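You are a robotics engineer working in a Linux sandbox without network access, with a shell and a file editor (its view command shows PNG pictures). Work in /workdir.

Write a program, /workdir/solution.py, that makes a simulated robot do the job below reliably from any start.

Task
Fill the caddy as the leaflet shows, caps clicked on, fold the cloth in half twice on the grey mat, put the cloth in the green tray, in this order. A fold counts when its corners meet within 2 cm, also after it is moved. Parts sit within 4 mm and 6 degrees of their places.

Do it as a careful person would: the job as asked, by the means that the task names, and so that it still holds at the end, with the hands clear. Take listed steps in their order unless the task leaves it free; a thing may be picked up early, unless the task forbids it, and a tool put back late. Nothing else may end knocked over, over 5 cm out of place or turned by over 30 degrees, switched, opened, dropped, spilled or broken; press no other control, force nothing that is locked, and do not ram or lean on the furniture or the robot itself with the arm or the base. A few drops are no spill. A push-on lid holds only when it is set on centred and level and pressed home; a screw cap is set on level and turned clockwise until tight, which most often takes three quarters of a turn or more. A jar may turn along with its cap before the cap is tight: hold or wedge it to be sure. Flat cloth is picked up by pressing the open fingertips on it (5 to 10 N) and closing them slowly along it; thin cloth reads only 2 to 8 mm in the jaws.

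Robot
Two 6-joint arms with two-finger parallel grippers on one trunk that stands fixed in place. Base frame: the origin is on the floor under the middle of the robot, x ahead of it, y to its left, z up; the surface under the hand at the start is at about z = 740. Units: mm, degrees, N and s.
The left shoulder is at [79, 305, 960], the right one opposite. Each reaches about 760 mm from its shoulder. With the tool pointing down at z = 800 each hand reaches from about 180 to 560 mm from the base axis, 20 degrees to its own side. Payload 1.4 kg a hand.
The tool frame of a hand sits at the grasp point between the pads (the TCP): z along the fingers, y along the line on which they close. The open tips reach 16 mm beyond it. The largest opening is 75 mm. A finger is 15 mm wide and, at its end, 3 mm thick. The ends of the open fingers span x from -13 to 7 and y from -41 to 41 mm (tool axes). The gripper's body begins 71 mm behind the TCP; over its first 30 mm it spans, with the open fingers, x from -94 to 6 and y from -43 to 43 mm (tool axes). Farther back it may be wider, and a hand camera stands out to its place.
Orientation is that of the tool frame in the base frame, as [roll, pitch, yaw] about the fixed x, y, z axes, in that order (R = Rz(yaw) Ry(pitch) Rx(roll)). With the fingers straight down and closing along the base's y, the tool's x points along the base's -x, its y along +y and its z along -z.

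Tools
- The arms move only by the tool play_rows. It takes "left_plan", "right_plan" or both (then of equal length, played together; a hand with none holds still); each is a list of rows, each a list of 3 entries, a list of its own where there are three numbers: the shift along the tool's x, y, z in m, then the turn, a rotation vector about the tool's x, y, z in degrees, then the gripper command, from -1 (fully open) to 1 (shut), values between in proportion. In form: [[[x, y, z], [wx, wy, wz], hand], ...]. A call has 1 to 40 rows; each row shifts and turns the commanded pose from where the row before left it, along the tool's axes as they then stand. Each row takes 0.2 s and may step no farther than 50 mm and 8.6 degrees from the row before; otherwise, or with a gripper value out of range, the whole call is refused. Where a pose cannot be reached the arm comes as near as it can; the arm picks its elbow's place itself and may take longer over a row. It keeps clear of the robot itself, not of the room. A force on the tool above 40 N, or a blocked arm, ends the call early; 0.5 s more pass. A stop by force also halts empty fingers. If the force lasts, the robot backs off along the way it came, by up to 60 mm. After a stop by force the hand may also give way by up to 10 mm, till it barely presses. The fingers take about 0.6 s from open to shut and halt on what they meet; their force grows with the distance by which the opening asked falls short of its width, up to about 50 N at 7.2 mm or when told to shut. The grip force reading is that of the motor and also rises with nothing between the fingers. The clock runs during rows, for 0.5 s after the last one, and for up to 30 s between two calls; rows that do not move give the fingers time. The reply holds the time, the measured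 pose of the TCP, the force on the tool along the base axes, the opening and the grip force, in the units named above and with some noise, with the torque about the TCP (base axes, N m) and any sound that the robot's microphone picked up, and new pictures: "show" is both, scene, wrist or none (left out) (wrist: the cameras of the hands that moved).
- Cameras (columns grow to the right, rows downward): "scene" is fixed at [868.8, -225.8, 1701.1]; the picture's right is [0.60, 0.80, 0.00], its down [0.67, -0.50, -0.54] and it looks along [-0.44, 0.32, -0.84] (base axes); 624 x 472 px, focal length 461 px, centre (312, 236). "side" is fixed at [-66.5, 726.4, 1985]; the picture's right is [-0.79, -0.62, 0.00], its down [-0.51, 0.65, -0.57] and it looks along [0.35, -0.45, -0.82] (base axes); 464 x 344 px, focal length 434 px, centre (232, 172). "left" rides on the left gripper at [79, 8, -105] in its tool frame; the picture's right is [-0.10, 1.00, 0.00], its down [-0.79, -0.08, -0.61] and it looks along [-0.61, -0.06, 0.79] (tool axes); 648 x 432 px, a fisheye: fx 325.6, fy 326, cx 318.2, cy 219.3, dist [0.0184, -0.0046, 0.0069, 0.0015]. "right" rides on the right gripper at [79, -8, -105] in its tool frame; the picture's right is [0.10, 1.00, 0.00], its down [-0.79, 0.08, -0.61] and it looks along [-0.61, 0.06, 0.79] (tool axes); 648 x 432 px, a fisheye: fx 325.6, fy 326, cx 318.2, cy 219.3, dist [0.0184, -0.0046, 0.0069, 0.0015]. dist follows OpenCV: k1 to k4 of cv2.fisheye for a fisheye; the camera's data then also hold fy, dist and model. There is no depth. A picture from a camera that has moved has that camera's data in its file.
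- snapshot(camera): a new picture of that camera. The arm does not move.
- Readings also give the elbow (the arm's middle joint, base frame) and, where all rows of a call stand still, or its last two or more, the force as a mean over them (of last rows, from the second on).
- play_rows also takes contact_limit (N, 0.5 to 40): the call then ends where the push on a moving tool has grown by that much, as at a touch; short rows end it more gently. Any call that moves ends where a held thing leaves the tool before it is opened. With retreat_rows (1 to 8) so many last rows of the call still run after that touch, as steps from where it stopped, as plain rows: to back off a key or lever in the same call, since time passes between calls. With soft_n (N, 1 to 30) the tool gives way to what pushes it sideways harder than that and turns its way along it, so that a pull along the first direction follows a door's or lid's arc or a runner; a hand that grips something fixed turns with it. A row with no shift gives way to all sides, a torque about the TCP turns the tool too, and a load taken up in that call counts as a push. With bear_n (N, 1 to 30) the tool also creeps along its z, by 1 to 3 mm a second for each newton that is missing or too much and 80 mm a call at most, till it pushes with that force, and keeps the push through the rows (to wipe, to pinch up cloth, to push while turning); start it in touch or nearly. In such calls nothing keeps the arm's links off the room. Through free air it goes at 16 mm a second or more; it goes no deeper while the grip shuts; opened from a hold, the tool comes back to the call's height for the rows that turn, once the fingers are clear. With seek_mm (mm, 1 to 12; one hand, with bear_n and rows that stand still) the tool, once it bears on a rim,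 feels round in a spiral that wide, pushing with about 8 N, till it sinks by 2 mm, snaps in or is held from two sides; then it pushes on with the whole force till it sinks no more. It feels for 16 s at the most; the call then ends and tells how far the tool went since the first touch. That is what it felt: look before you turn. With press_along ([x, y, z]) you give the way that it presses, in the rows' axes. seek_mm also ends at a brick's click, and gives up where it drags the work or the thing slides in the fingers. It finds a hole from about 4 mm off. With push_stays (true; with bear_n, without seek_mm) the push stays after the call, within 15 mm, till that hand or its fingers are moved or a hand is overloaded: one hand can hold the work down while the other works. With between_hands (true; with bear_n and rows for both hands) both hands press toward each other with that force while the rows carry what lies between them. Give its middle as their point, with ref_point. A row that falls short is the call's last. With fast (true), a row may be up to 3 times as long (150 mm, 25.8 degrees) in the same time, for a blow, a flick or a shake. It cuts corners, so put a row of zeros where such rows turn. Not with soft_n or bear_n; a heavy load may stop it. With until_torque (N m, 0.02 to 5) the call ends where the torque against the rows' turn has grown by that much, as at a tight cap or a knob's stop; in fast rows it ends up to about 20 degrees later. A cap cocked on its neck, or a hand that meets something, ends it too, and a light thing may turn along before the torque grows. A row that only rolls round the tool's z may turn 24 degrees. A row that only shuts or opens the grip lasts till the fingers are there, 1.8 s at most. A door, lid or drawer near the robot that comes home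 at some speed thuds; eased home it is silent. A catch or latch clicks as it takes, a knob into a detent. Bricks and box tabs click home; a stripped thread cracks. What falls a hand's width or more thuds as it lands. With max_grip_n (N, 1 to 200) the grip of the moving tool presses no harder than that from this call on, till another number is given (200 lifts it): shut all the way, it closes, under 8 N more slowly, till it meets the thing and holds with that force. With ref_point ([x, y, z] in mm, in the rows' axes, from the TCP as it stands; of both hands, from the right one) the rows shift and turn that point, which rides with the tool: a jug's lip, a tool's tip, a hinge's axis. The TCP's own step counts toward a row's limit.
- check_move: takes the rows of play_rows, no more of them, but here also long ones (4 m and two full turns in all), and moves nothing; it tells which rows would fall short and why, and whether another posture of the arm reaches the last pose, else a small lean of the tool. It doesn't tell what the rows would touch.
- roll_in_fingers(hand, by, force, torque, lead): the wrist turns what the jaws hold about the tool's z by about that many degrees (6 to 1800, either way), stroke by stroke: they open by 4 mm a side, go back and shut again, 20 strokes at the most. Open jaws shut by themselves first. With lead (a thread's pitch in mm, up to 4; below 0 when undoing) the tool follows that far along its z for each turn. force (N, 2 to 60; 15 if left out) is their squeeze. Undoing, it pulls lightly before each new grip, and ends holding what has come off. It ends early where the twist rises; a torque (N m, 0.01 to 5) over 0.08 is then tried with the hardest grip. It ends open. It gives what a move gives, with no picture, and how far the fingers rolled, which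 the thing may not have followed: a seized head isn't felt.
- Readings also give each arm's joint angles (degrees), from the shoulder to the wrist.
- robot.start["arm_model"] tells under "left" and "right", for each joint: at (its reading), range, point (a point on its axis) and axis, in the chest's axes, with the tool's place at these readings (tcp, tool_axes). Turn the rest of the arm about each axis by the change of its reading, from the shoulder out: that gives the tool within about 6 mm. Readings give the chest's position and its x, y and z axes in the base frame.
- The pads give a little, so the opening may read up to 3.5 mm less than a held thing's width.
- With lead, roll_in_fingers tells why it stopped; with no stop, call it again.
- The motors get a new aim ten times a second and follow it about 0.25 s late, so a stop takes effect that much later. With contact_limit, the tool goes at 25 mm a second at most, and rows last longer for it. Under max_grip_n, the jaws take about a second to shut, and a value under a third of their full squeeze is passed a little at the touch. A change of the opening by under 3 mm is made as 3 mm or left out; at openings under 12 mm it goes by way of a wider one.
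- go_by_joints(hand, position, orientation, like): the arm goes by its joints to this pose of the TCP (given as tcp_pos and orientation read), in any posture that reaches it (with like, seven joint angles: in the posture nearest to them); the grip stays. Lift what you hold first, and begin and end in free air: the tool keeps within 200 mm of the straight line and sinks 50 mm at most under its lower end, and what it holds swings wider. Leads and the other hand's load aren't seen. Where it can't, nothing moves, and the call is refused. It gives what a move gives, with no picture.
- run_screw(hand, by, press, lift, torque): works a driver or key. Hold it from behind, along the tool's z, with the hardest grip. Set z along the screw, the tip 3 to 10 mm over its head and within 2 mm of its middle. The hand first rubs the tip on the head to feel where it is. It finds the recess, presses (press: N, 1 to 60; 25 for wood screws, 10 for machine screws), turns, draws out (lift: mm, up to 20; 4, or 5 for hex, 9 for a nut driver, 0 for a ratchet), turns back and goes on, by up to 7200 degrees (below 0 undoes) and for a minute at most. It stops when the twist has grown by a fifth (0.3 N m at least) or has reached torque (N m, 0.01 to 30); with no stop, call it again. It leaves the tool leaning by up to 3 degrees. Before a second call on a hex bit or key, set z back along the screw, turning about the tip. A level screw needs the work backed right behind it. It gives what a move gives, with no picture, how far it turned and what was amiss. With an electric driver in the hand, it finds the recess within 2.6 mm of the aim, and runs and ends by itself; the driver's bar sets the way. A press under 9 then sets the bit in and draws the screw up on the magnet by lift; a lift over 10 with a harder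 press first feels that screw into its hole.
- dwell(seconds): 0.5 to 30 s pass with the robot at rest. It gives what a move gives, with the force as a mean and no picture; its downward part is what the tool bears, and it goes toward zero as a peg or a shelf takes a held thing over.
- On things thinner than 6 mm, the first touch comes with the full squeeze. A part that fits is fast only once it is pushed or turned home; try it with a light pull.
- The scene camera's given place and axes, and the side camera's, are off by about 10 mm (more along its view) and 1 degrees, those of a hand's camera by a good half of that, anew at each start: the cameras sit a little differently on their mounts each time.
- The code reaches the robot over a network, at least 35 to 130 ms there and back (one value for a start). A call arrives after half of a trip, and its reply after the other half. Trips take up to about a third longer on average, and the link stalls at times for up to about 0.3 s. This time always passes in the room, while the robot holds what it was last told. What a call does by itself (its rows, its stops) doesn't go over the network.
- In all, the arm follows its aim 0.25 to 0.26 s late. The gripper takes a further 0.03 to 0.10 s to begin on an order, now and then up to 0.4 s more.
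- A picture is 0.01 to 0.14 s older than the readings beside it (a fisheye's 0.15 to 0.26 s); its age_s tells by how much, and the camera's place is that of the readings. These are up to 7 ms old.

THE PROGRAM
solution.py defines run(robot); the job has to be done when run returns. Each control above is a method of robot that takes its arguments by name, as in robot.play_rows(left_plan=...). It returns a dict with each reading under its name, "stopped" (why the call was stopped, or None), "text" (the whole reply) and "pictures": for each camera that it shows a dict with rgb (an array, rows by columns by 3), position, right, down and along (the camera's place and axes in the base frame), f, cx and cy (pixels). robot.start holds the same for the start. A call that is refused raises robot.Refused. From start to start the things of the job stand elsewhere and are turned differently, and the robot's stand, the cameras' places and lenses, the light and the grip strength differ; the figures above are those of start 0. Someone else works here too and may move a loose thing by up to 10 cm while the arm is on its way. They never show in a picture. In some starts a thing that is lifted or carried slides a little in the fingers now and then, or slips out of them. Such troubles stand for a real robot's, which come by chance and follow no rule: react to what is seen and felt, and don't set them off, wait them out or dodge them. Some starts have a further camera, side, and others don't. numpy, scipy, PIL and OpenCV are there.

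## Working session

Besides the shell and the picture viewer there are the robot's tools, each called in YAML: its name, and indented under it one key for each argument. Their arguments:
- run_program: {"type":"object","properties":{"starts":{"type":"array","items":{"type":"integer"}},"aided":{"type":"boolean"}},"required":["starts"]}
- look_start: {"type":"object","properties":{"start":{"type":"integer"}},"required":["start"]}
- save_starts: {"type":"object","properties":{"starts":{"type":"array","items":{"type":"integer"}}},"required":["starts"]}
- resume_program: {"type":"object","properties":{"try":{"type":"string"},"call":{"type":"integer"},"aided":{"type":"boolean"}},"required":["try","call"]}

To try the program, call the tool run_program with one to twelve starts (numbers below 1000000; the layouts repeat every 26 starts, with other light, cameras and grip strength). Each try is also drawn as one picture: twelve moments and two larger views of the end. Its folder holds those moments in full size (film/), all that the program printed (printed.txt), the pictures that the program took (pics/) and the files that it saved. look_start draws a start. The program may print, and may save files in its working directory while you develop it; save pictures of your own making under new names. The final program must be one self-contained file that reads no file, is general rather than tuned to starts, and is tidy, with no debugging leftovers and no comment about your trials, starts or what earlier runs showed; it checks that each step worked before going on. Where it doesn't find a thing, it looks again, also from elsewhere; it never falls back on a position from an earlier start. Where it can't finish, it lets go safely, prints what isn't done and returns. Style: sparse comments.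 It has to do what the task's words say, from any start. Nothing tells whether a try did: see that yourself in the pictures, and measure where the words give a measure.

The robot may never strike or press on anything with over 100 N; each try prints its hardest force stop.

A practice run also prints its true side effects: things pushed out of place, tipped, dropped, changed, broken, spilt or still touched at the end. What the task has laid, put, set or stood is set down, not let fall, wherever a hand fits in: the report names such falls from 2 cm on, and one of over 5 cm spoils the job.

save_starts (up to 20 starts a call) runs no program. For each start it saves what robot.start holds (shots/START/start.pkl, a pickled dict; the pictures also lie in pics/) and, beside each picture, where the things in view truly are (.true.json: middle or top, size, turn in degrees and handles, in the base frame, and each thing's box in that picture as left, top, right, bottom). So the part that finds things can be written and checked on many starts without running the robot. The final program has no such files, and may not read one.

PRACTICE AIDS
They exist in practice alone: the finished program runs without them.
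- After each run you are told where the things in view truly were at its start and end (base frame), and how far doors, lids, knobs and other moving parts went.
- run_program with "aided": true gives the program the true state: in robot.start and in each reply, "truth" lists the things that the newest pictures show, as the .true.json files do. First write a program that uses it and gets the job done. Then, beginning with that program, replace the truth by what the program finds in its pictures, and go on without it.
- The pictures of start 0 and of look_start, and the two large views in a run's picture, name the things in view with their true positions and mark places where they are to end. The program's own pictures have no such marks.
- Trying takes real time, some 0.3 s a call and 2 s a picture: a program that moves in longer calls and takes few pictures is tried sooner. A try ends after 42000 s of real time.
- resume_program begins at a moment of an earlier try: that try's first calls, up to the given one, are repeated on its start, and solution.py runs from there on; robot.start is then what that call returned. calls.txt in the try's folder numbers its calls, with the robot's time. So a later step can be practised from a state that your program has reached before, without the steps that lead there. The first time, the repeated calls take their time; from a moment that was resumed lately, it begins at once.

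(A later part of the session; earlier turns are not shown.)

```bash
cd /workdir; PYTHONPATH=. python3 - <<'E'
from ed import *
f='src/m_cloth.py'
sub(f,"""            self.carry({arm: [down.shifted(22 * UP + 5 * way), self.holding(arm, level(arm.grasp + 42 * way, MAT + 38), way)]}, 12)
""","""            persist(self.carry, {arm: [down.shifted(22 * UP + 5 * way), self.holding(arm, level(arm.grasp + 42 * way, MAT + 38), way)]}, 12)
""")
sub(f,"""            self.carry({arm: [down.shifted(22 * UP + 5 * way), down.shifted(2 * UP)]}, 8, free=False)
            self.carry({arm: [down.shifted(4 * UP - way * depth / 2)]}, 5, depth)
""","""            persist(self.carry, {arm: [down.shifted(22 * UP + 5 * way), down.shifted(2 * UP)]}, 8, free=False)
            persist(self.carry, {arm: [down.shifted(4 * UP - way * depth / 2)]}, 5, depth)
""")
sub(f,"""        inset = self.insets[arm] = level(arm.grasp - corner, 0)
""","""        inset = self.insets[arm] = level(arm.grasp - corner, 0)
        out = unit(ahead + across)
""")
sub(f,"""        hinge -= K('hu', 0) * unit(across + ahead)
""","""        hinge -= out * np.interp(slant(self.holding(arm, hinge + 10 * UP, out)), [5, 15, 45], K('hu', [2, 8, 15]))
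""")
sub(f,"""        self.unroll({arm: (hinge, unit(across + ahead))}, 2)
        self.stack = target, (ahead, across)
        self.even_up(self.right, *self.stack, K('in2', -1), K('close', 6))
""","""        self.unroll({arm: (hinge, out)}, 2)
        jut = self.even_up(self.right, target, (ahead, across), K('in2', -1), K('close', 6))
        self.stack = target + np.clip(jut - 5, 0, 6) * out, (ahead, across)
""")
sub(f,'''so far inside it."""
        out = unit(sum(edges))
''','''so far inside it; returns how far any layer juts out."""
        out, jut = unit(sum(edges)), 0.
''')
sub(f,"""                if top is None or not tries_left:
                    break
                jutting = 0 if outmost is None or norm(outmost - top) < 8 else max((outmost - corner) @ out - 6, 0)
                shift = corner + np.clip((top - corner) @ out, -inset - jutting, -inset) * out - top
""","""                jut = 0. if outmost is None else (outmost - corner) @ out
                if top is None or not tries_left:
                    break
                spare = max(jut - 6, 0) if jut and norm(outmost - top) > 8 else 0
                shift = corner + np.clip((top - corner) @ out, -inset - spare, -inset) * out - top
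""")
sub(f,"""shift * min(1, 18 / norm(shift)))
""","""shift * min(1, 18 / norm(shift)))
        return jut
""")
sub(f,"""                return self.even_up(self.right, level(tips[1], corner[2]), edges, K('in3', 6), K('close3', 11))
""","""                self.even_up(self.right, level(tips[1], corner[2]), edges, K('in3', 6), K('close3', 11))
                return
""")
E
grep -n "^def guesses" -B42 -A48 src/f_things.py | cut -d- -f2- | cut -c1-200
```

```text
            outline = outline[~hidden(points, view.pose.p, others, 2) & ~hidden(points, 2 * points - view.pose.p, alike, 2)]
            if len(outline):
                uv, normal, strength = view.edges(placed(outline, where), reach)
                good = strength > .025
                terms.append((view, outline[good, 0], uv[good], normal[good], np.minimum(strength[good] / .12, 1)))
                expected += len(outline)
        if expected < 12:
            return pose, -1.
        misses = lambda x: np.concatenate([np.sum((view.pixels((frame * moved(x)).carry(points)) - uv) * normal, 1) + x[6]
                                           for view, points, uv, normal, _ in terms])
        trust, before = np.concatenate([term[-1] for term in terms]), misses(x)
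        for leeway in (.6 * reach, .4 * reach, .3 * reach):
            miss = misses(x)
            weight = trust / (1 + (miss / leeway) ** 2) / .7
            J = np.stack([misses(x + 1e-3 * e) - miss for e in np.eye(7)], 1) * weight[:, None] / 1e-3
            x -= np.linalg.solve(J.T @ J + np.diag(spread ** -2), J.T @ (weight * miss) + x / spread ** 2)
        if spare and np.sum(np.abs(misses(x) - before) > .5 * reach) > .2 * expected:
            spare -= 1
        else:
            reaches.pop(0)
    return moved(x), float(np.sum(np.abs(misses(x)) < 1.2) / expected)


def tint(colour, name):
    """How surely pixels have that colour, from 0 to 1; NaN stays."""
    if name == 'black':
        return np.clip((.48 - colour.max(-1)) * 7, 0, 1) * np.clip((.16 - np.ptp(colour, axis=-1)) * 15, 0, 1)
    if name == 'white':
        return np.clip((colour.min(-1) - .55) * 6, 0, 1) * np.clip((.2 - np.ptp(colour, axis=-1)) * 12, 0, 1)
    hsv = cv2.cvtColor(np.float32(np.nan_to_num(colour)).reshape(-1, 1, 3), cv2.COLOR_RGB2HSV).reshape(colour.shape)
    hue, width = HUES[name]
    return np.clip(3.5 - 3 * np.abs(wrap(hsv[..., 0] - hue)) / width, 0, 1) * np.clip((hsv[..., 1] - .22) * 7, 0, 1) + 0 * colour[..., 0]


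def patch(x, y, x0, x1, half):
    return (x >= x0) & (x <= x1) & (np.abs(y) <= half)


def lying(x, y, z, yaw):
    return Pose([x, y, z], rot(2, yaw) @ rot(1, 90))


158:def guesses(thing, views, grid, filled, count=3):
    """Likely poses of a thing that rests on the table, from its colours as seen from above; filled names the caddy's markers."""
    def evidence(z, name=thing.colour):
        return consensus(tint(grid.layers(views, z), name), .4)

    def blob(x0, x1, half, fringe=7):
        return lambda x, y: share(patch(x, y, x0, x1, half)) - .7 * share(
            patch(x, y, x0 - 2 * fringe, x1 + 2 * fringe, half + 2 * fringe) & ~patch(x, y, x0 - fringe, x1 + fringe, half + fringe))

    def best(terms, yaws, apart=15):
        return [peak[1:] for peak in grid.peaks(*grid.search(terms, yaws), count, apart) if peak[0] > .3]

    if thing.shape is MARKER:
        terms = [(evidence(TABLE + 12), 80, lambda x, y: .4 * share(patch(x, y, -62, -43, 7)) + .4 * share(patch(x, y, 20, 42, 7))
                  + .2 * share(patch(x, y, 42, 58, 4)) - .7 * share(patch(x, y, -34, 12, 8)) - .4 * share(patch(x, y, 48, 64, 14) & (np.abs(y) > 8))),
                 (evidence(TABLE + 14, 'white') - 1, 80, lambda x, y: .4 * share(patch(x, y, -34, 12, 5)))]
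        return [lying(x, y, TABLE + 12, yaw) * Pose(-64 * UP) for x, y, yaw in best(terms, np.arange(0, 360, 5))]
    if thing.shape in (CAP, BOTTLE):
        radius, length = (10, CAP_LENGTH) if thing.shape is CAP else (18.25, 80)
        disc = lambda x, y: (share(np.hypot(x, y) < radius) - .5 * share(np.abs(np.hypot(x, y) - radius - 9) < 6)) / 3
        standing = best([(evidence(TABLE + z * length), 40, disc) for z in (.1, .5, .9)], [0])
        fallen = best([(evidence(TABLE + radius), length + 10, blob(-length / 2, length / 2, radius))], np.arange(0, 180, 7.5))
        return [flat(x, y, TABLE) for x, y, _ in standing] + [lying(x, y, TABLE + radius, yaw + flip) * Pose(-length / 2 * UP)
                                                              for x, y, yaw in fallen for flip in (0, 180)[:1 + (thing.shape is BOTTLE)]]
    if thing.shape is ERASER:
        return [flat(x, y, TABLE, yaw) for x, y, yaw in best([(evidence(TABLE + 30), 90, blob(-55, 55, 22.5, 6))], np.arange(0, 180, 4))]
    if thing.shape is TRAY:
        return [flat(x, y, TABLE, yaw) for x, y, yaw in best([(evidence(TABLE + 18), 190, blob(-101, 101, 101, 14))], np.arange(-45, 45, 5))]
    hole = lambda ink: lambda x, y: share(np.hypot(x - HOLES[ink][0], y) < 8) / 4
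    block = lambda x, y: share(patch(x, y, -88, 88, 18) & (np.hypot(wrap(x + 22, 44), y) > 12))
    light = 1.4 * consensus(grid.layers(views, TABLE + 46).min(-1))
    terms = [(evidence(TABLE + 96, ink) - 1 if ink in filled else -light, 80, hole(ink)) for ink in INKS]
    rows = best(terms + [(light, 95, block)], np.arange(0, 360 if filled else 180, 2), 12)
    return [flat(x, y, TABLE, yaw + flip) * Pose([0, -30, 0]) for x, y, yaw in rows for flip in (0, 180)]


def boards(points, chance):
    """Solids for the leaning leaflets, from the points that were measured on them."""
    found = []
    while len(points) >= 8:
        triples = points[chance.integers(len(points), size=(1500, 3))]
        normals = unit(np.cross(triples[:, 1] - triples[:, 0], triples[:, 2] - triples[:, 0]))
        on = (np.abs(np.sum((points - triples[:, :1]) * normals[:, None], -1)) < 3) & (np.abs(np.abs(normals[:, 2:]) - .5) < .3)
        on &= norm(points - triples[:, :1]) < 480
        on = on[on.sum(1).argmax()]
        if on.sum() < 8:
            break
        middle = points[on].mean(0)
        normal = np.linalg.svd(points[on] - middle)[2][2]
```

```bash
cd /workdir; grep -n "^def consensus" -A8 src/*.py | cut -d- -f3- ; grep -n "def layers" -A8 src/*.py | cut -d- -f3-;  grep -n "^def hidden" -A10 src/*.py | cut -d- -f3-; cat > t88.py <<'E'
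# which survey views see a spot
import sys,glob
from lib import *
b=Job.__new__(Job);b.__dict__.update(undump(glob.glob('runs/%s/ck_*survey*'%sys.argv[1])[0]))
p=np.array([float(sys.argv[2]),float(sys.argv[3]),750]);ims=[]
print(b.mat.p,[(t.name) for t in b.things if not t.pose])
for arm in b.arms:
  for v in b.views[arm]:
    if v.sees(p[None])[0]:
        u,w=v.pixels(p[None])[0].astype(int);im=cv2.copyMakeBorder(v.rgb,50,50,50,50,0)[w:w+100,u:u+100,::-1].copy();h=hidden(p[None],v.pose.p,b.scenery(),2)[0]
        cv2.putText(im,arm.side[0]+'H'*int(h),(2,12),0,.45,(255,0,255));ims.append(im)
ims+=[0*ims[0]]*(-len(ims)%12)
cv2.imwrite('tmp/a.png',np.vstack([np.hstack(ims[k:k+12]) for k in range(0,len(ims),12)]))
E
python3 t88.py 154_start48 674 239
```

```text
src/d_view.py:172:def consensus(values, quantile=.5, least=1):
    """A quantile over the views that see each spot; 0 where too few do."""
    count = np.sum(~np.isnan(values), 0)
    index = np.maximum(count - 1, 0) * quantile
    ordered = np.sort(values, 0)
    middle = sum(np.take_along_axis(ordered, f(index).astype(int)[None], 0)[0] for f in (np.floor, np.ceil)) / 2
    return np.where(count >= least, middle, 0)
src/d_view.py:138:    def layers(self, views, z):
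        """Each view's colours at that height; NaN where it sees nothing."""
        layers = []
        for view in views:
            uv = view.pixels(self.spots(z))
            layers.append(np.where(sample(view.clear, uv)[..., None] > 0, sample(view.colour, uv), np.nan))
        return np.array(layers)

    def search(self, terms, yaws):
src/f_things.py:96:def hidden(points, eye, solids, margin):
    rays = points[:, None] + unit(eye - points)[:, None] * np.arange(2., 150, 3)[:, None]
    return gap(solids, np.dstack([rays, np.zeros(rays.shape[:2])]), 3.) < margin


def fit(shape, pose, views, spread, reaches=(8, 4, 2), others=(), frame=Pose(), about=None, alike=()):
    """Moves a shape onto its edges in the views; returns its pose and the share of its outline that was found, -1 if none is in sight.

    Edges are left out where other solids hide them, or where solids of a like colour stand behind them."""
    x, spread, about = np.zeros(7), np.r_[spread, BLOOM], pose.p if about is None else about
    moved = lambda x: Pose(about + x[:3], turn(x[3:6])) * pose.shifted(-about)
[498. -80. 742.] ['red cap']
```

View /workdir/tmp/a.png

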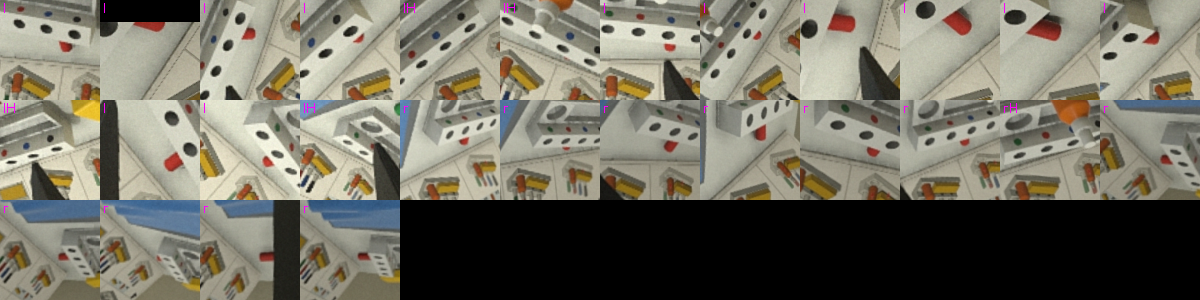

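```bash
cd /workdir; python3 - <<'E'
import glob,re,collections
S=collections.defaultdict(set);N=set()
for d in glob.glob('runs/*_start*'):
    try: t=open(d+'/out.txt',errors='ignore').read()
    except: continue
    s=int(d.split('start')[1].split('_')[0])
    if re.search(r'checkpoint \d+ (bottle|fill)',t) and 'restored' not in t: N.add(s)
    for m in re.finditer(r'JUMP (\d+) (\D+) \[(.*?)\] \[(.*?)\]',t):
        a,b=(list(map(float,x.split())) for x in m.groups()[2:]);dist=((a[0]-b[0])**2+(a[1]-b[1])**2)**.5
        if dist>25 and m[2]!='tray': S[s].add('%s@%d'%(m[2].replace('marker ','').replace('board ',''),int(m[1])//20*20))
print(sorted(N))
for s in sorted(S): print(s,sorted(S[s]))
E
```

```text
[0, 1, 2, 3, 4, 5, 8, 9, 10, 11, 12, 13, 14, 32, 35, 41, 43, 44, 45, 46, 47, 50, 51]
0 ['caddy@60', 'green marker@120', 'green marker@140', 'green marker@80', 'red marker@220', 'red marker@240', 'red marker@260', 'red marker@280', 'red marker@300', 'red marker@320', 'red marker@340', 'red marker@360']
1 ['caddy@60', 'eraser@80', 'green tray@180', 'green tray@300', 'red cap@120', 'red cap@160', 'red cap@80']
2 ['black cap@260', 'black marker@100', 'blue cap@160', 'blue cap@300', 'blue marker@120', 'caddy@60', 'eraser@1000', 'eraser@1020', 'eraser@1100', 'eraser@500', 'eraser@620', 'eraser@740', 'eraser@760', 'eraser@880', 'eraser@980', 'green cap@120', 'green cap@160', 'green cap@460', 'green marker@220', 'red cap@340', 'red cap@420', 'red marker@180']
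3 ['caddy@40', 'green tray@100', 'green tray@120', 'green tray@140', 'green tray@160', 'green tray@180', 'green tray@200', 'green tray@520', 'green tray@560', 'green tray@80']
4 ['black marker@200', 'black marker@220', 'black marker@240', 'black marker@260', 'black marker@280', 'black marker@300', 'black marker@320', 'black marker@80', 'caddy@0', 'green tray@100', 'green tray@120', 'green tray@140', 'green tray@160', 'green tray@180', 'green tray@200', 'green tray@220', 'green tray@240', 'green tray@80', 'red cap@80']
5 ['green marker@180', 'green marker@200', 'green marker@220', 'green marker@240', 'green marker@260', 'green marker@280', 'green marker@300', 'green marker@320', 'green marker@80', 'green tray@100', 'green tray@120', 'green tray@140', 'green tray@160', 'green tray@220', 'green tray@260', 'green tray@80']
8 ['red cap@100']
10 ['green tray@520', 'green tray@560']
11 ['caddy@80', 'green tray@540', 'green tray@580', 'red cap@320']
12 ['caddy@0', 'green tray@140', 'green tray@180', 'green tray@200', 'green tray@220', 'green tray@240', 'green tray@560']
14 ['green tray@100', 'green tray@120', 'green tray@140', 'green tray@180', 'green tray@220', 'green tray@580', 'green tray@80']
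15 ['caddy@60', 'green tray@120', 'green tray@140', 'green tray@160', 'green tray@180', 'green tray@200', 'green tray@240']
16 ['blue cap@260']
18 ['green tray@140', 'green tray@160', 'green tray@180', 'green tray@200', 'green tray@220', 'green tray@240', 'green tray@280', 'green tray@300', 'green tray@80']
20 ['caddy@0']
22 ['green tray@160', 'green tray@180']
23 ['green tray@100', 'green tray@160', 'green tray@80']
24 ['green tray@160', 'green tray@200', 'green tray@220']
35 ['black cap@280', 'green tray@840', 'green tray@880']
40 ['green tray@200']
41 ['blue cap@240', 'green tray@560', 'green tray@600', 'red cap@240']
43 ['caddy@60']
44 ['green tray@140', 'green tray@240', 'green tray@320', 'green tray@680']
45 ['green tray@560', 'green tray@660']
47 ['green tray@520', 'green tray@580']
49 ['red cap@80']
50 ['green tray@520', 'green tray@580']
51 ['green tray@640', 'green tray@700']
70 ['green tray@220', 'green tray@280']
```

```bash
cd /workdir; PYTHONPATH=. python3 - <<'E'
from ed import *
sub('src/f_things.py','''def guesses(thing, views, grid, filled, count=3):
    """Likely poses of a thing that rests on the table, from its colours as seen from above; filled names the caddy's markers."""
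    def evidence(z, name=thing.colour):
        return consensus(tint(grid.layers(views, z), name), .4)
''','''def guesses(thing, views, grid, filled, quorum, count=3):
    """Likely poses of a thing on the table, from the colours that a quorum of the views shows; filled names the caddy's markers."""
    def evidence(z, name=thing.colour):
        return consensus(tint(grid.layers(views, z), name), 1 - quorum)
''')
f='src/h_survey.py'
sub(f,'''    def locate(self, thing, views):
        """Searches the views for a thing; tells whether it was found."""''','''    def locate(self, thing, views, quorum=.6):
        """Searches the views for a thing, and again in case most of them have it hidden; tells whether it was found."""''')
sub(f,"if marker.base]):","if marker.base], quorum):")
sub(f,"        return best[0] is not None\n","        return best[0] is not None or quorum > .5 and self.locate(thing, views, .15)\n")
E
python3 build.py; cat > t89.py <<'E'
import sys,glob,time
import lib
from lib import *
lib.log=print;lib.K=lambda n,d:d
def load(r,tag='survey'):
    b=Job.__new__(Job);b.__dict__.update(undump(glob.glob('runs/%s/ck_*%s*'%(r,tag))[0]));return b
def show(b,cap):
    t=time.time();print('taking %.0f'%b.taking(cap));s=b.better_stand();print('%.0f s'%(time.time()-t))
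    if s:
        print(s.poses().p-b.caddy.pose.p,b.choose(b.caddy,b.takes(b.caddy),s)[0]);b.caddy.pose=s.poses()[0];print('then %.0f'%b.taking(cap),b.clearing_ahead(cap) is not None)
if __name__=='__main__':
    b=load('154_start48');cap=b.caps[INKS.index('red')]
    print(b.locate(cap,b.views[b.left]),cap.middle());show(b,cap)
    b=load('154_start49');c=load('154_start49','green-marker');cap=b.caps[INKS.index('red')];cap.pose=c.caps[INKS.index('red')].pose;print(cap.middle(),b.caddy.pose.p);show(b,cap)
E
python3 t89.py
```

```text
True [637.7 264.7 750.3]
taking 17
7 s
[640.  216.9 750.3] [491.  199.4 739.8]
taking 100
stand ['red cap'] [ 90.  104.  104.   15.   21.5  19.    inf   inf   inf   inf   inf   inf 103.8   inf   inf   inf   inf   inf   inf   inf   inf]
11 s
[[30.  0.  0.]] inf
then 11 True
```

```bash
cd /workdir; cat > t90.py <<'E'
from t89 import *
b=load('154_start49');c=load('154_start49','green-marker');cap=b.caps[INKS.index('red')];cap.pose=c.caps[INKS.index('red')].pose
print(cap.pose.R[:,2],bearing(b.caddy.pose.R[:,0]),b.bottle.pose.p,[(s.pose.p,s.half) for s in b.fixtures[2:4]])
for dx in (-30,-10,0,10,20,30):
    p=b.caddy.pose;b.caddy.pose=p.shifted([dx,0,0]);T=b.takes(cap);print(dx,b.taking(cap),[(o.arm.side,np.isfinite(o.cost).sum()) for o in T]);b.caddy.pose=p
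for o in T:
    s=o.stance(o.cost[:,0].argmin(),0);print(s.tool.p,s.tool.R.T*10,s.way)
print('caddy',[(o.arm.side,np.isfinite(o.cost).sum()) for o in b.takes(b.caddy)])
E
python3 t90.py; grep -n "^CADDY" -B8 -A6 src/f_things.py | cut -c1-220
```

```text
[1.  0.1 0. ] -88.55157584310292 [462.6 334.3 739.9] [(array([866.4, 157.6, 857.9]), array([222.6, 170. ,  61. ])), (array([ 954. , -467.3,  858.2]), array([220., 170.,  61.]))]
-30 100.0 []
-10 100.0 []
0 100.0 []
10 100.0 []
20 16.081164185428257 [('left', np.int64(3)), ('left', np.int64(2))]
30 11.29784971622437 [('left', np.int64(8))]
[624.  214.6 761. ] [[-7.9 -1.1 -6. ]
 [-1.4  9.9  0. ]
 [ 5.9  0.8 -8. ]] [ 0.  -0.  41.4]
caddy [('left', np.int64(84))]
67-MARKER = Shape(np.r_[lathe([(0, 8.5), (21.5, 8.5)], ('free', 'white')), lathe([(79.5, 8.6), (99, 8.6)], ('white', None)),
68-                     lathe([(102, 7), (110, 7), (121, 3)], (None, None))],
69-               [rod(0, 100, 8.5), rod(100, 113, 7), rod(113, MARKER_LENGTH, 4)], np.r_[beads(0, 112, 9), beads(110, MARKER_LENGTH, 5)])
70-CAP = Shape(lathe([(.4, 10), (CAP_LENGTH - .4, 10)], ('free', 'free')), [rod(.4, CAP_LENGTH - .4, 10)], beads(0, CAP_LENGTH, 10))
71-BOTTLE = Shape(lathe([(0, 18.25), (76, 18.25), (87, 10.3)], ('free', None)), [rod(0, 82, 18.25), rod(82, 102, 11), rod(102, 117, 7)],
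72-               np.r_[beads(0, 90, 18.25), beads(88, 117, 10)])
73-ERASER = Shape(brick(54.3, 21.9, 29.8), [box(-54.5, 54.5, -22.2, 22.2, 0, 30)],
74-               np.array([[x, y, 15.5, 15.5] for x in np.linspace(-42, 42, 6) for y in (-9, 9)]))
75:CADDY = Shape(painted(np.concatenate([rim(circle(*hole, 9.5, 16), 9) for hole in HOLES.values()] + [
76-    rim(rectangle(-90, 90, 10, 50, 46), 5, -1), rim(circle(*RING[:2], DECK, 20.3), 9), rim(rectangle(-84, 30, -44.5, 4.5, DECK), 5),
77-    rim(rectangle(-90, 90, -50, 40, DECK), 5, -1)])),
78-    [box(-90, 90, 10, 50, 0, 46), box(-90, 90, -50, 10, 0, DECK)],
79-    np.array([[x, y, 20., 20.] for x in np.linspace(-75, 75, 7) for y in (-34, 0, 34)]))
80-TRAY = Shape(brick(101, 101, 30), [box(97, 102, -102, 102, 0, 30).at(flat(0, 0, 0, yaw)) for yaw in (0, 90, 180, 270)], np.array([[0, 0, 15., 15.]]))
81-
```

```bash
cd /workdir; cat > t90.py <<'E'
from t89 import *
b=load('154_start49');c=load('154_start49','green-marker');cap=b.caps[INKS.index('red')];cap.pose=c.caps[INKS.index('red')].pose
o=b.takes(b.caddy)[0];few=np.nonzero(np.isfinite(o.cost[:,0]))[0];H=HOLDS[CADDY]
for k in few[::12]: s=o.stance(k,0);print(s.tool.p,b.left.joints(s.tool),o.cost[k])
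for dx in (0,10,20,30):
    s=Seat(None,[b.caddy.pose.shifted([dx,0,0])*flat(0,0,0,y) for y in (0,-20,20)],0);print(dx,np.isfinite(b.leaves(b.left,b.caddy,s,H[few]).cost).sum(0),b.choose(b.caddy,[o],s)[0])
print(b.caddy.failures)
E
python3 t90.py
```

```text
[519.7 244.2 782.9] [-10.9  71.6  36.   72.4  -5.9  79.3] [8.1]
[519.5 248.5 784.9] [ -2.6  68.6  42.4  69.4 -30.2  87.5] [5.1]
[519.4 252.3 786. ] [  1.6  71.7  38.9  73.3 -42.1  92.9] [6.8]
[520.7 203.1 782.4] [ -2.3  70.5  44.2  66.1 -18.2 -92.1] [7.6]
[520.7 203.  785.6] [ -4.   69.6  43.2  67.7 -12.1 -93.8] [4.7]
[521.8 158.4 782.7] [-14.3  71.7  35.9  67.5 -23.6  74.7] [8.1]
[521.7 161.  784.8] [ -5.3  70.9  45.3  63.  -24.2 -95.4] [4.]
0 [84  0 23] 8.64880094621201
10 [27  0 35] 10.06256665028727
20 [ 0  0 46] 10.183507112707115
30 [ 0  0 49] 9.465024388697934
0
```

```bash
cd /workdir; cat mk.py | cut -c1-240; grep -ah "seated?.*eraser" runs/1[3-5]*_start*/out.txt | sed -E 's/.*\] tilt ([0-9.]+) eraser ([0-9.-]+) .* tilt (\w+)/\2,\1,\3/' | sort | tr '\n' ' '; grep -n "^DECK\|^POCKET\|FLOOR *=\|DECK," src/*.py | head -3
```

```text
# mk.py RUN ink lo hi : true foot of a marker against its hole
from off import *
run,ink,lo,hi=sys.argv[1],sys.argv[2],int(sys.argv[3]),int(sys.argv[4]);b=bench(run,'survey');T={}
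for n,_,kw,r in load(f'runs/{run}/log.pkl'):
    for t in r.get('truth') or []: T[t['name']]=t
    if lo<=n<=hi:
        c=T['marker caddy'];h=(flat(*c['centre'][:2],740,c['yaw'])*Pose(HOLES[ink])).p;m=T[ink+' marker']
        print(n,(np.array(m['centre'])-h-64*UP).round(),m['tilt'],np.round(r['left_ft_force']),end='; ')
0.23,2.0,20 0.36,8.3,20 0.53,2.2,0 0.57,8.0,20 0.60,3.0,20 0.60,5.5,20 0.62,1.2,0 0.65,4.9,20 0.66,3.2,20 0.77,0.6,0 0.77,0.7,0 0.79,0.2,0 0.80,0.2,0 0.82,1.2,0 0.85,3.6,0 0.86,1.6,0 0.88,0.2,0 0.88,0.4,0 0.88,0.8,0 0.88,0.9,0 0.88,1.0,0 0.88,1.2,0 0.88,1.3,0 0.89,1.2,1 0.89,1.3,0 0.89,3.8,0 0.90,0.1,0 0.90,1.0,0 0.92,0.3,0 0.92,0.6,0 0.92,0.9,0 0.93,0.6,0 0.93,0.8,0 0.93,2.9,0 0.94,0.9,0 0.95,0.1,0 0.95,0.2,0 0.95,0.6,0 0.95,0.9,0 0.95,1.4,1 0.95,3.1,1 0.96,0.6,0 0.97,0.0,1 0.97,0.3,0 0.97,1.7,0 1.00,0.3,0 1.00,0.9,0 src/f_things.py:4:FLOOR, DECK, HOLE_DEPTH = 4., 20., 40.
src/f_things.py:5:POCKET, RING = np.array([-27., -20., FLOOR]), np.array([61., -20., FLOOR])
src/f_things.py:76:    rim(rectangle(-90, 90, 10, 50, 46), 5, -1), rim(circle(*RING[:2], DECK, 20.3), 9), rim(rectangle(-84, 30, -44.5, 4.5, DECK), 5),
```

```bash
cd /workdir; python3 - <<'E'
from off import *
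import glob,re
for d in sorted(glob.glob('runs/1[2-5]*_start*')):
    try: t=open(d+'/out.txt',errors='ignore').read()
    except: continue
    m=re.search(r'\neraser 0 (\d+)[\s\S]*?checkpoint (\d+) eraser',t)
    if not m: continue
    n=[int(f.split('c_')[-1].split('_')[0]) for f in glob.glob(d+'/c_*_seated.jpg')];n=[k for k in n if int(m[1])<k<int(m[2])]
    if not n: continue
    T={k:[x.get('tilt') for x in r.get('truth') or [] if 'eraser' in x['name']] for k,_,_,r in load(d+'/log.pkl')}
    print(d[5:].replace('_start','/'),*T[max(n)],'>',*T[int(m[2])],re.findall(r'put cost (\d+)',m[0])[-1],end='; ')
E
```

```text
147/1 17 > 0 15; 147/10 11 > 0 12; 147/11 3 > 0 13; 147/12 10 > 1 12; 147/13 9 > 0 12; 147/14 11 > 0 11; 147/3 16 > 0 15; 147/8 11 > 0 11; 147/9 7 > 0 21; 154/32 11 > 0 16; 154/35 7 > 0 20; 154/41 9 > 1 13; 154/43 10 > 0 12; 154/44 12 > 0 13; 154/45 12 > 0 12; 154/46 11 > 0 11; 154/47 10 > 0 12; 154/50 10 > 0 11; 154/51 12 > 20 13; 
```

```bash
cd /workdir; PYTHONPATH=. python3 - <<'E'
from ed import *
f='src/k_caddy.py'
block(f,"    def sits(self","        miss, tilt =",'''    def sits(self, thing, view):
        """Tells whether a picture shows a thing in its seat; notes its pose if it has stuck at a slant."""
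        seats = self.seat(thing).poses()[::6]
        seats = seats * flat(0, 0, 0, 180 * (thing.pose.R[:, 0] @ seats.R[0, :, 0] < 0))
        measure = lambda seat: fit(thing.shape, seat, [view], [3, 3, 3, 3, 3, 3], (10, 6, 3, 2), self.blockers(thing, view), about=thing.middle())
        (pose, score), seat = max(map(measure, seats), key=lambda found: found[1]), seats[0]
        if thing.shape is ERASER and score > .6:
            thing.pose = pose
''')
block(f,"    def better_stand(self","    def clearing_ahead",'''    def better_stands(self, home):
        """Better places for the empty caddy, close to its own, if it bars a thing or a seat; otherwise None."""
        tests = [(self.taking, thing) for thing in self.sequence() if thing.pose] + [(self.seating, self.eraser)]
        tests = [(test, thing) for test, thing in tests if test(thing) > 38]
        if not tests:
            return None
        solids, stand = self.fixtures[1:] + self.scenery([self.caddy]), self.caddy.pose
        present, better = sum(test(thing) for test, thing in tests), []
        for shift, yaw in product([0 * UP] + [30 * heading(way) for way in range(0, 360, 60)], (0, -20, 20)):
            self.caddy.pose = home.shifted(shift) * flat(0, 0, 0, yaw)
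            balls = carry_balls(self.caddy.pose, CADDY.balls)
            if gap(solids, balls) > 6 and (carry_balls(self.mat.inv(), balls)[:, 1] - balls[:, 3]).min() > MAT_HALF - 15:
                cost = norm(shift) / 8 + abs(yaw) / 5 + sum(test(thing) for test, thing in tests)
                better += [(self.caddy.pose, cost)] * bool(cost < present - 10)
        self.caddy.pose = stand
        log('stand', [thing.name for _, thing in tests], round(present), np.array([cost for _, cost in better]))  # dev
        return Seat(None, [pose for pose, _ in better], 0, np.array([cost for _, cost in better])) if better else None

''')
block(f,"    def fill(self","        for thing in self.sequence() + [self.eraser]",'''    def make_room(self):
        """Sees to it that all things stay within reach while the caddy fills; twice, as one may be moved meanwhile."""
        for thing in [thing for thing in self.sequence() if not thing.pose]:
            with suppress(Stuck):
                self.find(thing)
        self.find(self.caddy)
        for home in [self.caddy.pose] * 2:
            self.bring(self.caddy, lambda: self.better_stands(home))
            for thing in self.caps + [self.eraser, self.bottle]:
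                self.bring(thing, lambda: self.clearing_ahead(thing))

    def fill(self):
        self.make_room()
''')
E
python3 build.py; cat off.py | cut -c1-200; ls runs/154_start51/c_4[34]*check* runs/154_start51/c_5[01]*check*
```

```text
from lib import *
import pickle,glob,sys,time
from mont import mont
import camlib
np.set_printoptions(precision=2,suppress=True,linewidth=170)
def load(f):
    f=open(f,'rb');L=[]
    while True:
        try:L.append(pickle.load(f))
        except EOFError:return L
def start_of(d):
    st=load(d+'/log.pkl')[0][3]
    for p in st['pictures'].values(): p['rgb']=cv2.imdecode(p['png'],1)
    return st
def survey(d,side,sel=slice(None)):
    arm=Arm(side,start_of(d));V=[]
    for s,q,o,rgb in pickle.load(open(d+'/survey.pkl','rb'))[0]:
        if s==side: arm.q,arm.opening=q,o;V.append(View(arm,rgb))
    return arm,V[sel]
def cal(s,side='left'): return pickle.load(open(f'tmp/cal_{s}_{side}.pkl','rb'))
def to_world(mat,T):
    m=T['grey mat']['top'];return mat*flat(m[0],m[1],MAT).inv()
def bench(run,tag='cal',cls=None):
    f=sorted(glob.glob(f'/workdir/runs/{run}/ck_*_{tag}_*.pkl'),key=lambda f:int(f.split('ck_')[1].split('_')[0]))[-1]
    cls=cls or globals().get('Job') or Survey
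    b=cls.__new__(cls);b.__dict__.update(undump(f));return b
def ortho(views,x0,x1,y0,y1,step,z=742):
    g=Map(x0,x1,y0,y1,step);L=g.layers(views,z)
    im=np.stack([consensus(L[...,k]) for k in (2,1,0)],-1)
    return np.ascontiguousarray(np.uint8(np.clip(im[::-1,::-1]*220,0,255))),lambda p:(int((y1-p[1])/step),int((x1-p[0])/step))
def replay(run,b,call):
    """puts the bench in its state at a look of a run; returns the view"""
    d=f'/workdir/runs/{run}';L=[(n,r) for n,name,kw,r in load(d+'/log.pkl') if name!='start' and r['pictures']]
    side=[c for n,r in L if n==call for c in r['pictures']][0];k=[n for n,r in L if side in r['pictures']].index(call)
    f=sorted(glob.glob(f'{d}/pics/*_{side}.png'),key=lambda f:int(f.split('/')[-1].split('_')[0]));f=f[len(f)-sum(side in r['pictures'] for n,r in L)+k]
    arm=getattr(b,side);arm.read(dict(L)[call])
    if glob.glob(d+'/states.pkl'):
        n,_,A,T,b.true_cloth=[s for s in load(d+'/states.pkl') if s[0]==call][0];by={t.name:t for t in b.things}
        for a,(q,o,held,hold) in zip(b.arms,A): a.q,a.opening,a.held,a.hold=q,o,by.get(held),hold and Pose(*hold)
        for name,(p,R,base) in T.items(): by[name].pose,by[name].base=Pose(p,R),by.get(base)
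    return View(arm,cv2.imread(f)[...,::-1].copy())
runs/154_start51/c_439_check.jpg
runs/154_start51/c_441_check.jpg
runs/154_start51/c_443_check.jpg
runs/154_start51/c_508_check.jpg
runs/154_start51/c_510_check.jpg
runs/154_start51/c_512_check.jpg
runs/154_start51/c_514_check.jpg
runs/154_start51/c_519_check.jpg
```

```bash
cd /workdir; cat > t90.py <<'E'
from off import *
import lib
lib.log=print;lib.K=lambda n,d:d
Motion.note=lambda s,tag,t,p,score=0:print(tag,'%.2f'%score)
b=bench('154_start51','survey')
for n in (439,441,443,508,510,512):
    v=replay('154_start51',b,n);print(b.sits(b.eraser,v))
    if n==443: print('plan',b.choose(b.eraser,b.takes(b.eraser),b.seat(b.eraser))[0])
for r in ('154_start35','154_start32','147_start9','147_start1'):
    b=bench(r,'survey');n=int(glob.glob(f'runs/{r}/ck_*eraser*')[0].split('ck_')[1].split('_')[0]);print(b.sits(b.eraser,replay(r,b,n)))
b=bench('154_start49','survey');c=bench('154_start49','green-marker');cap=b.caps[INKS.index('red')];cap.pose=c.caps[INKS.index('red')].pose
s=b.better_stands(b.caddy.pose);print(b.choose(b.caddy,b.takes(b.caddy),s)[0])
E
python3 t90.py
```

```text
seated? [-0.49  5.21  8.91] tilt 15.8 0.82
False
seated? [-1.52  1.09  9.94] tilt 19.7 0.63
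False
seated? [-3.15 -3.84 10.33] tilt 17.2 0.87
False
plan 23.568464724259087
seated? [1.33 1.39 4.78] tilt 15.0 0.89
False
seated? [-0.09 -2.53  7.2 ] tilt 16.3 0.78
False
seated? [-1.67  1.5   7.37] tilt 19.4 0.53
False
seated? [-0.31  3.38  1.79] tilt 0.8 0.93
True
seated? [-0.04 -0.18 -0.15] tilt 1.1 1.00
True
seated? [0.28 1.9  6.06] tilt 7.9 0.84
False
seated? [1.98 2.7  4.12] tilt 1.6 0.89
False
stand ['red cap'] 100 [15.05 21.5  19.05]
28.512874104922304
```

```bash
cd /workdir; PYTHONPATH=. python3 - <<'E'
from ed import *
f='src/k_caddy.py'
sub(f,'''        (pose, score), seat = max(map(measure, seats), key=lambda found: found[1]), seats[0]
        if thing.shape is ERASER and score > .6:
            thing.pose = pose
''','''        pose, score = measure(seat := seats[0])
        if thing.shape is ERASER and score < .72:
            pose, score = max(map(measure, seats), key=lambda found: found[1])
            thing.pose = pose if score > .72 else thing.pose
''')
E
python3 build.py; python3 t90.py | tr '\n' ' ' | cut -c1-600
./var.sh none "[dict()]" dbg cdbg cgo
```

```text
seated? [-0.49  5.21  8.91] tilt 15.8 0.82 False seated? [-1.52  1.09  9.94] tilt 19.7 0.63 False seated? [-3.15 -3.84 10.33] tilt 17.2 0.87 False plan 23.568464724259087 seated? [1.33 1.39 4.78] tilt 15.0 0.89 False seated? [-0.09 -2.53  7.2 ] tilt 16.3 0.78 False seated? [-1.67  1.5   7.37] tilt 19.4 0.53 False seated? [-0.31  3.38  1.79] tilt 0.8 0.93 True seated? [-0.04 -0.18 -0.15] tilt 1.1 1.00 True seated? [1.28 1.27 3.95] tilt 3.2 0.82 True seated? [1.98 2.7  4.12] tilt 1.6 0.89 False stand ['red cap'] 100 [15.05 21.5  19.05] 28.512874104922304 
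```

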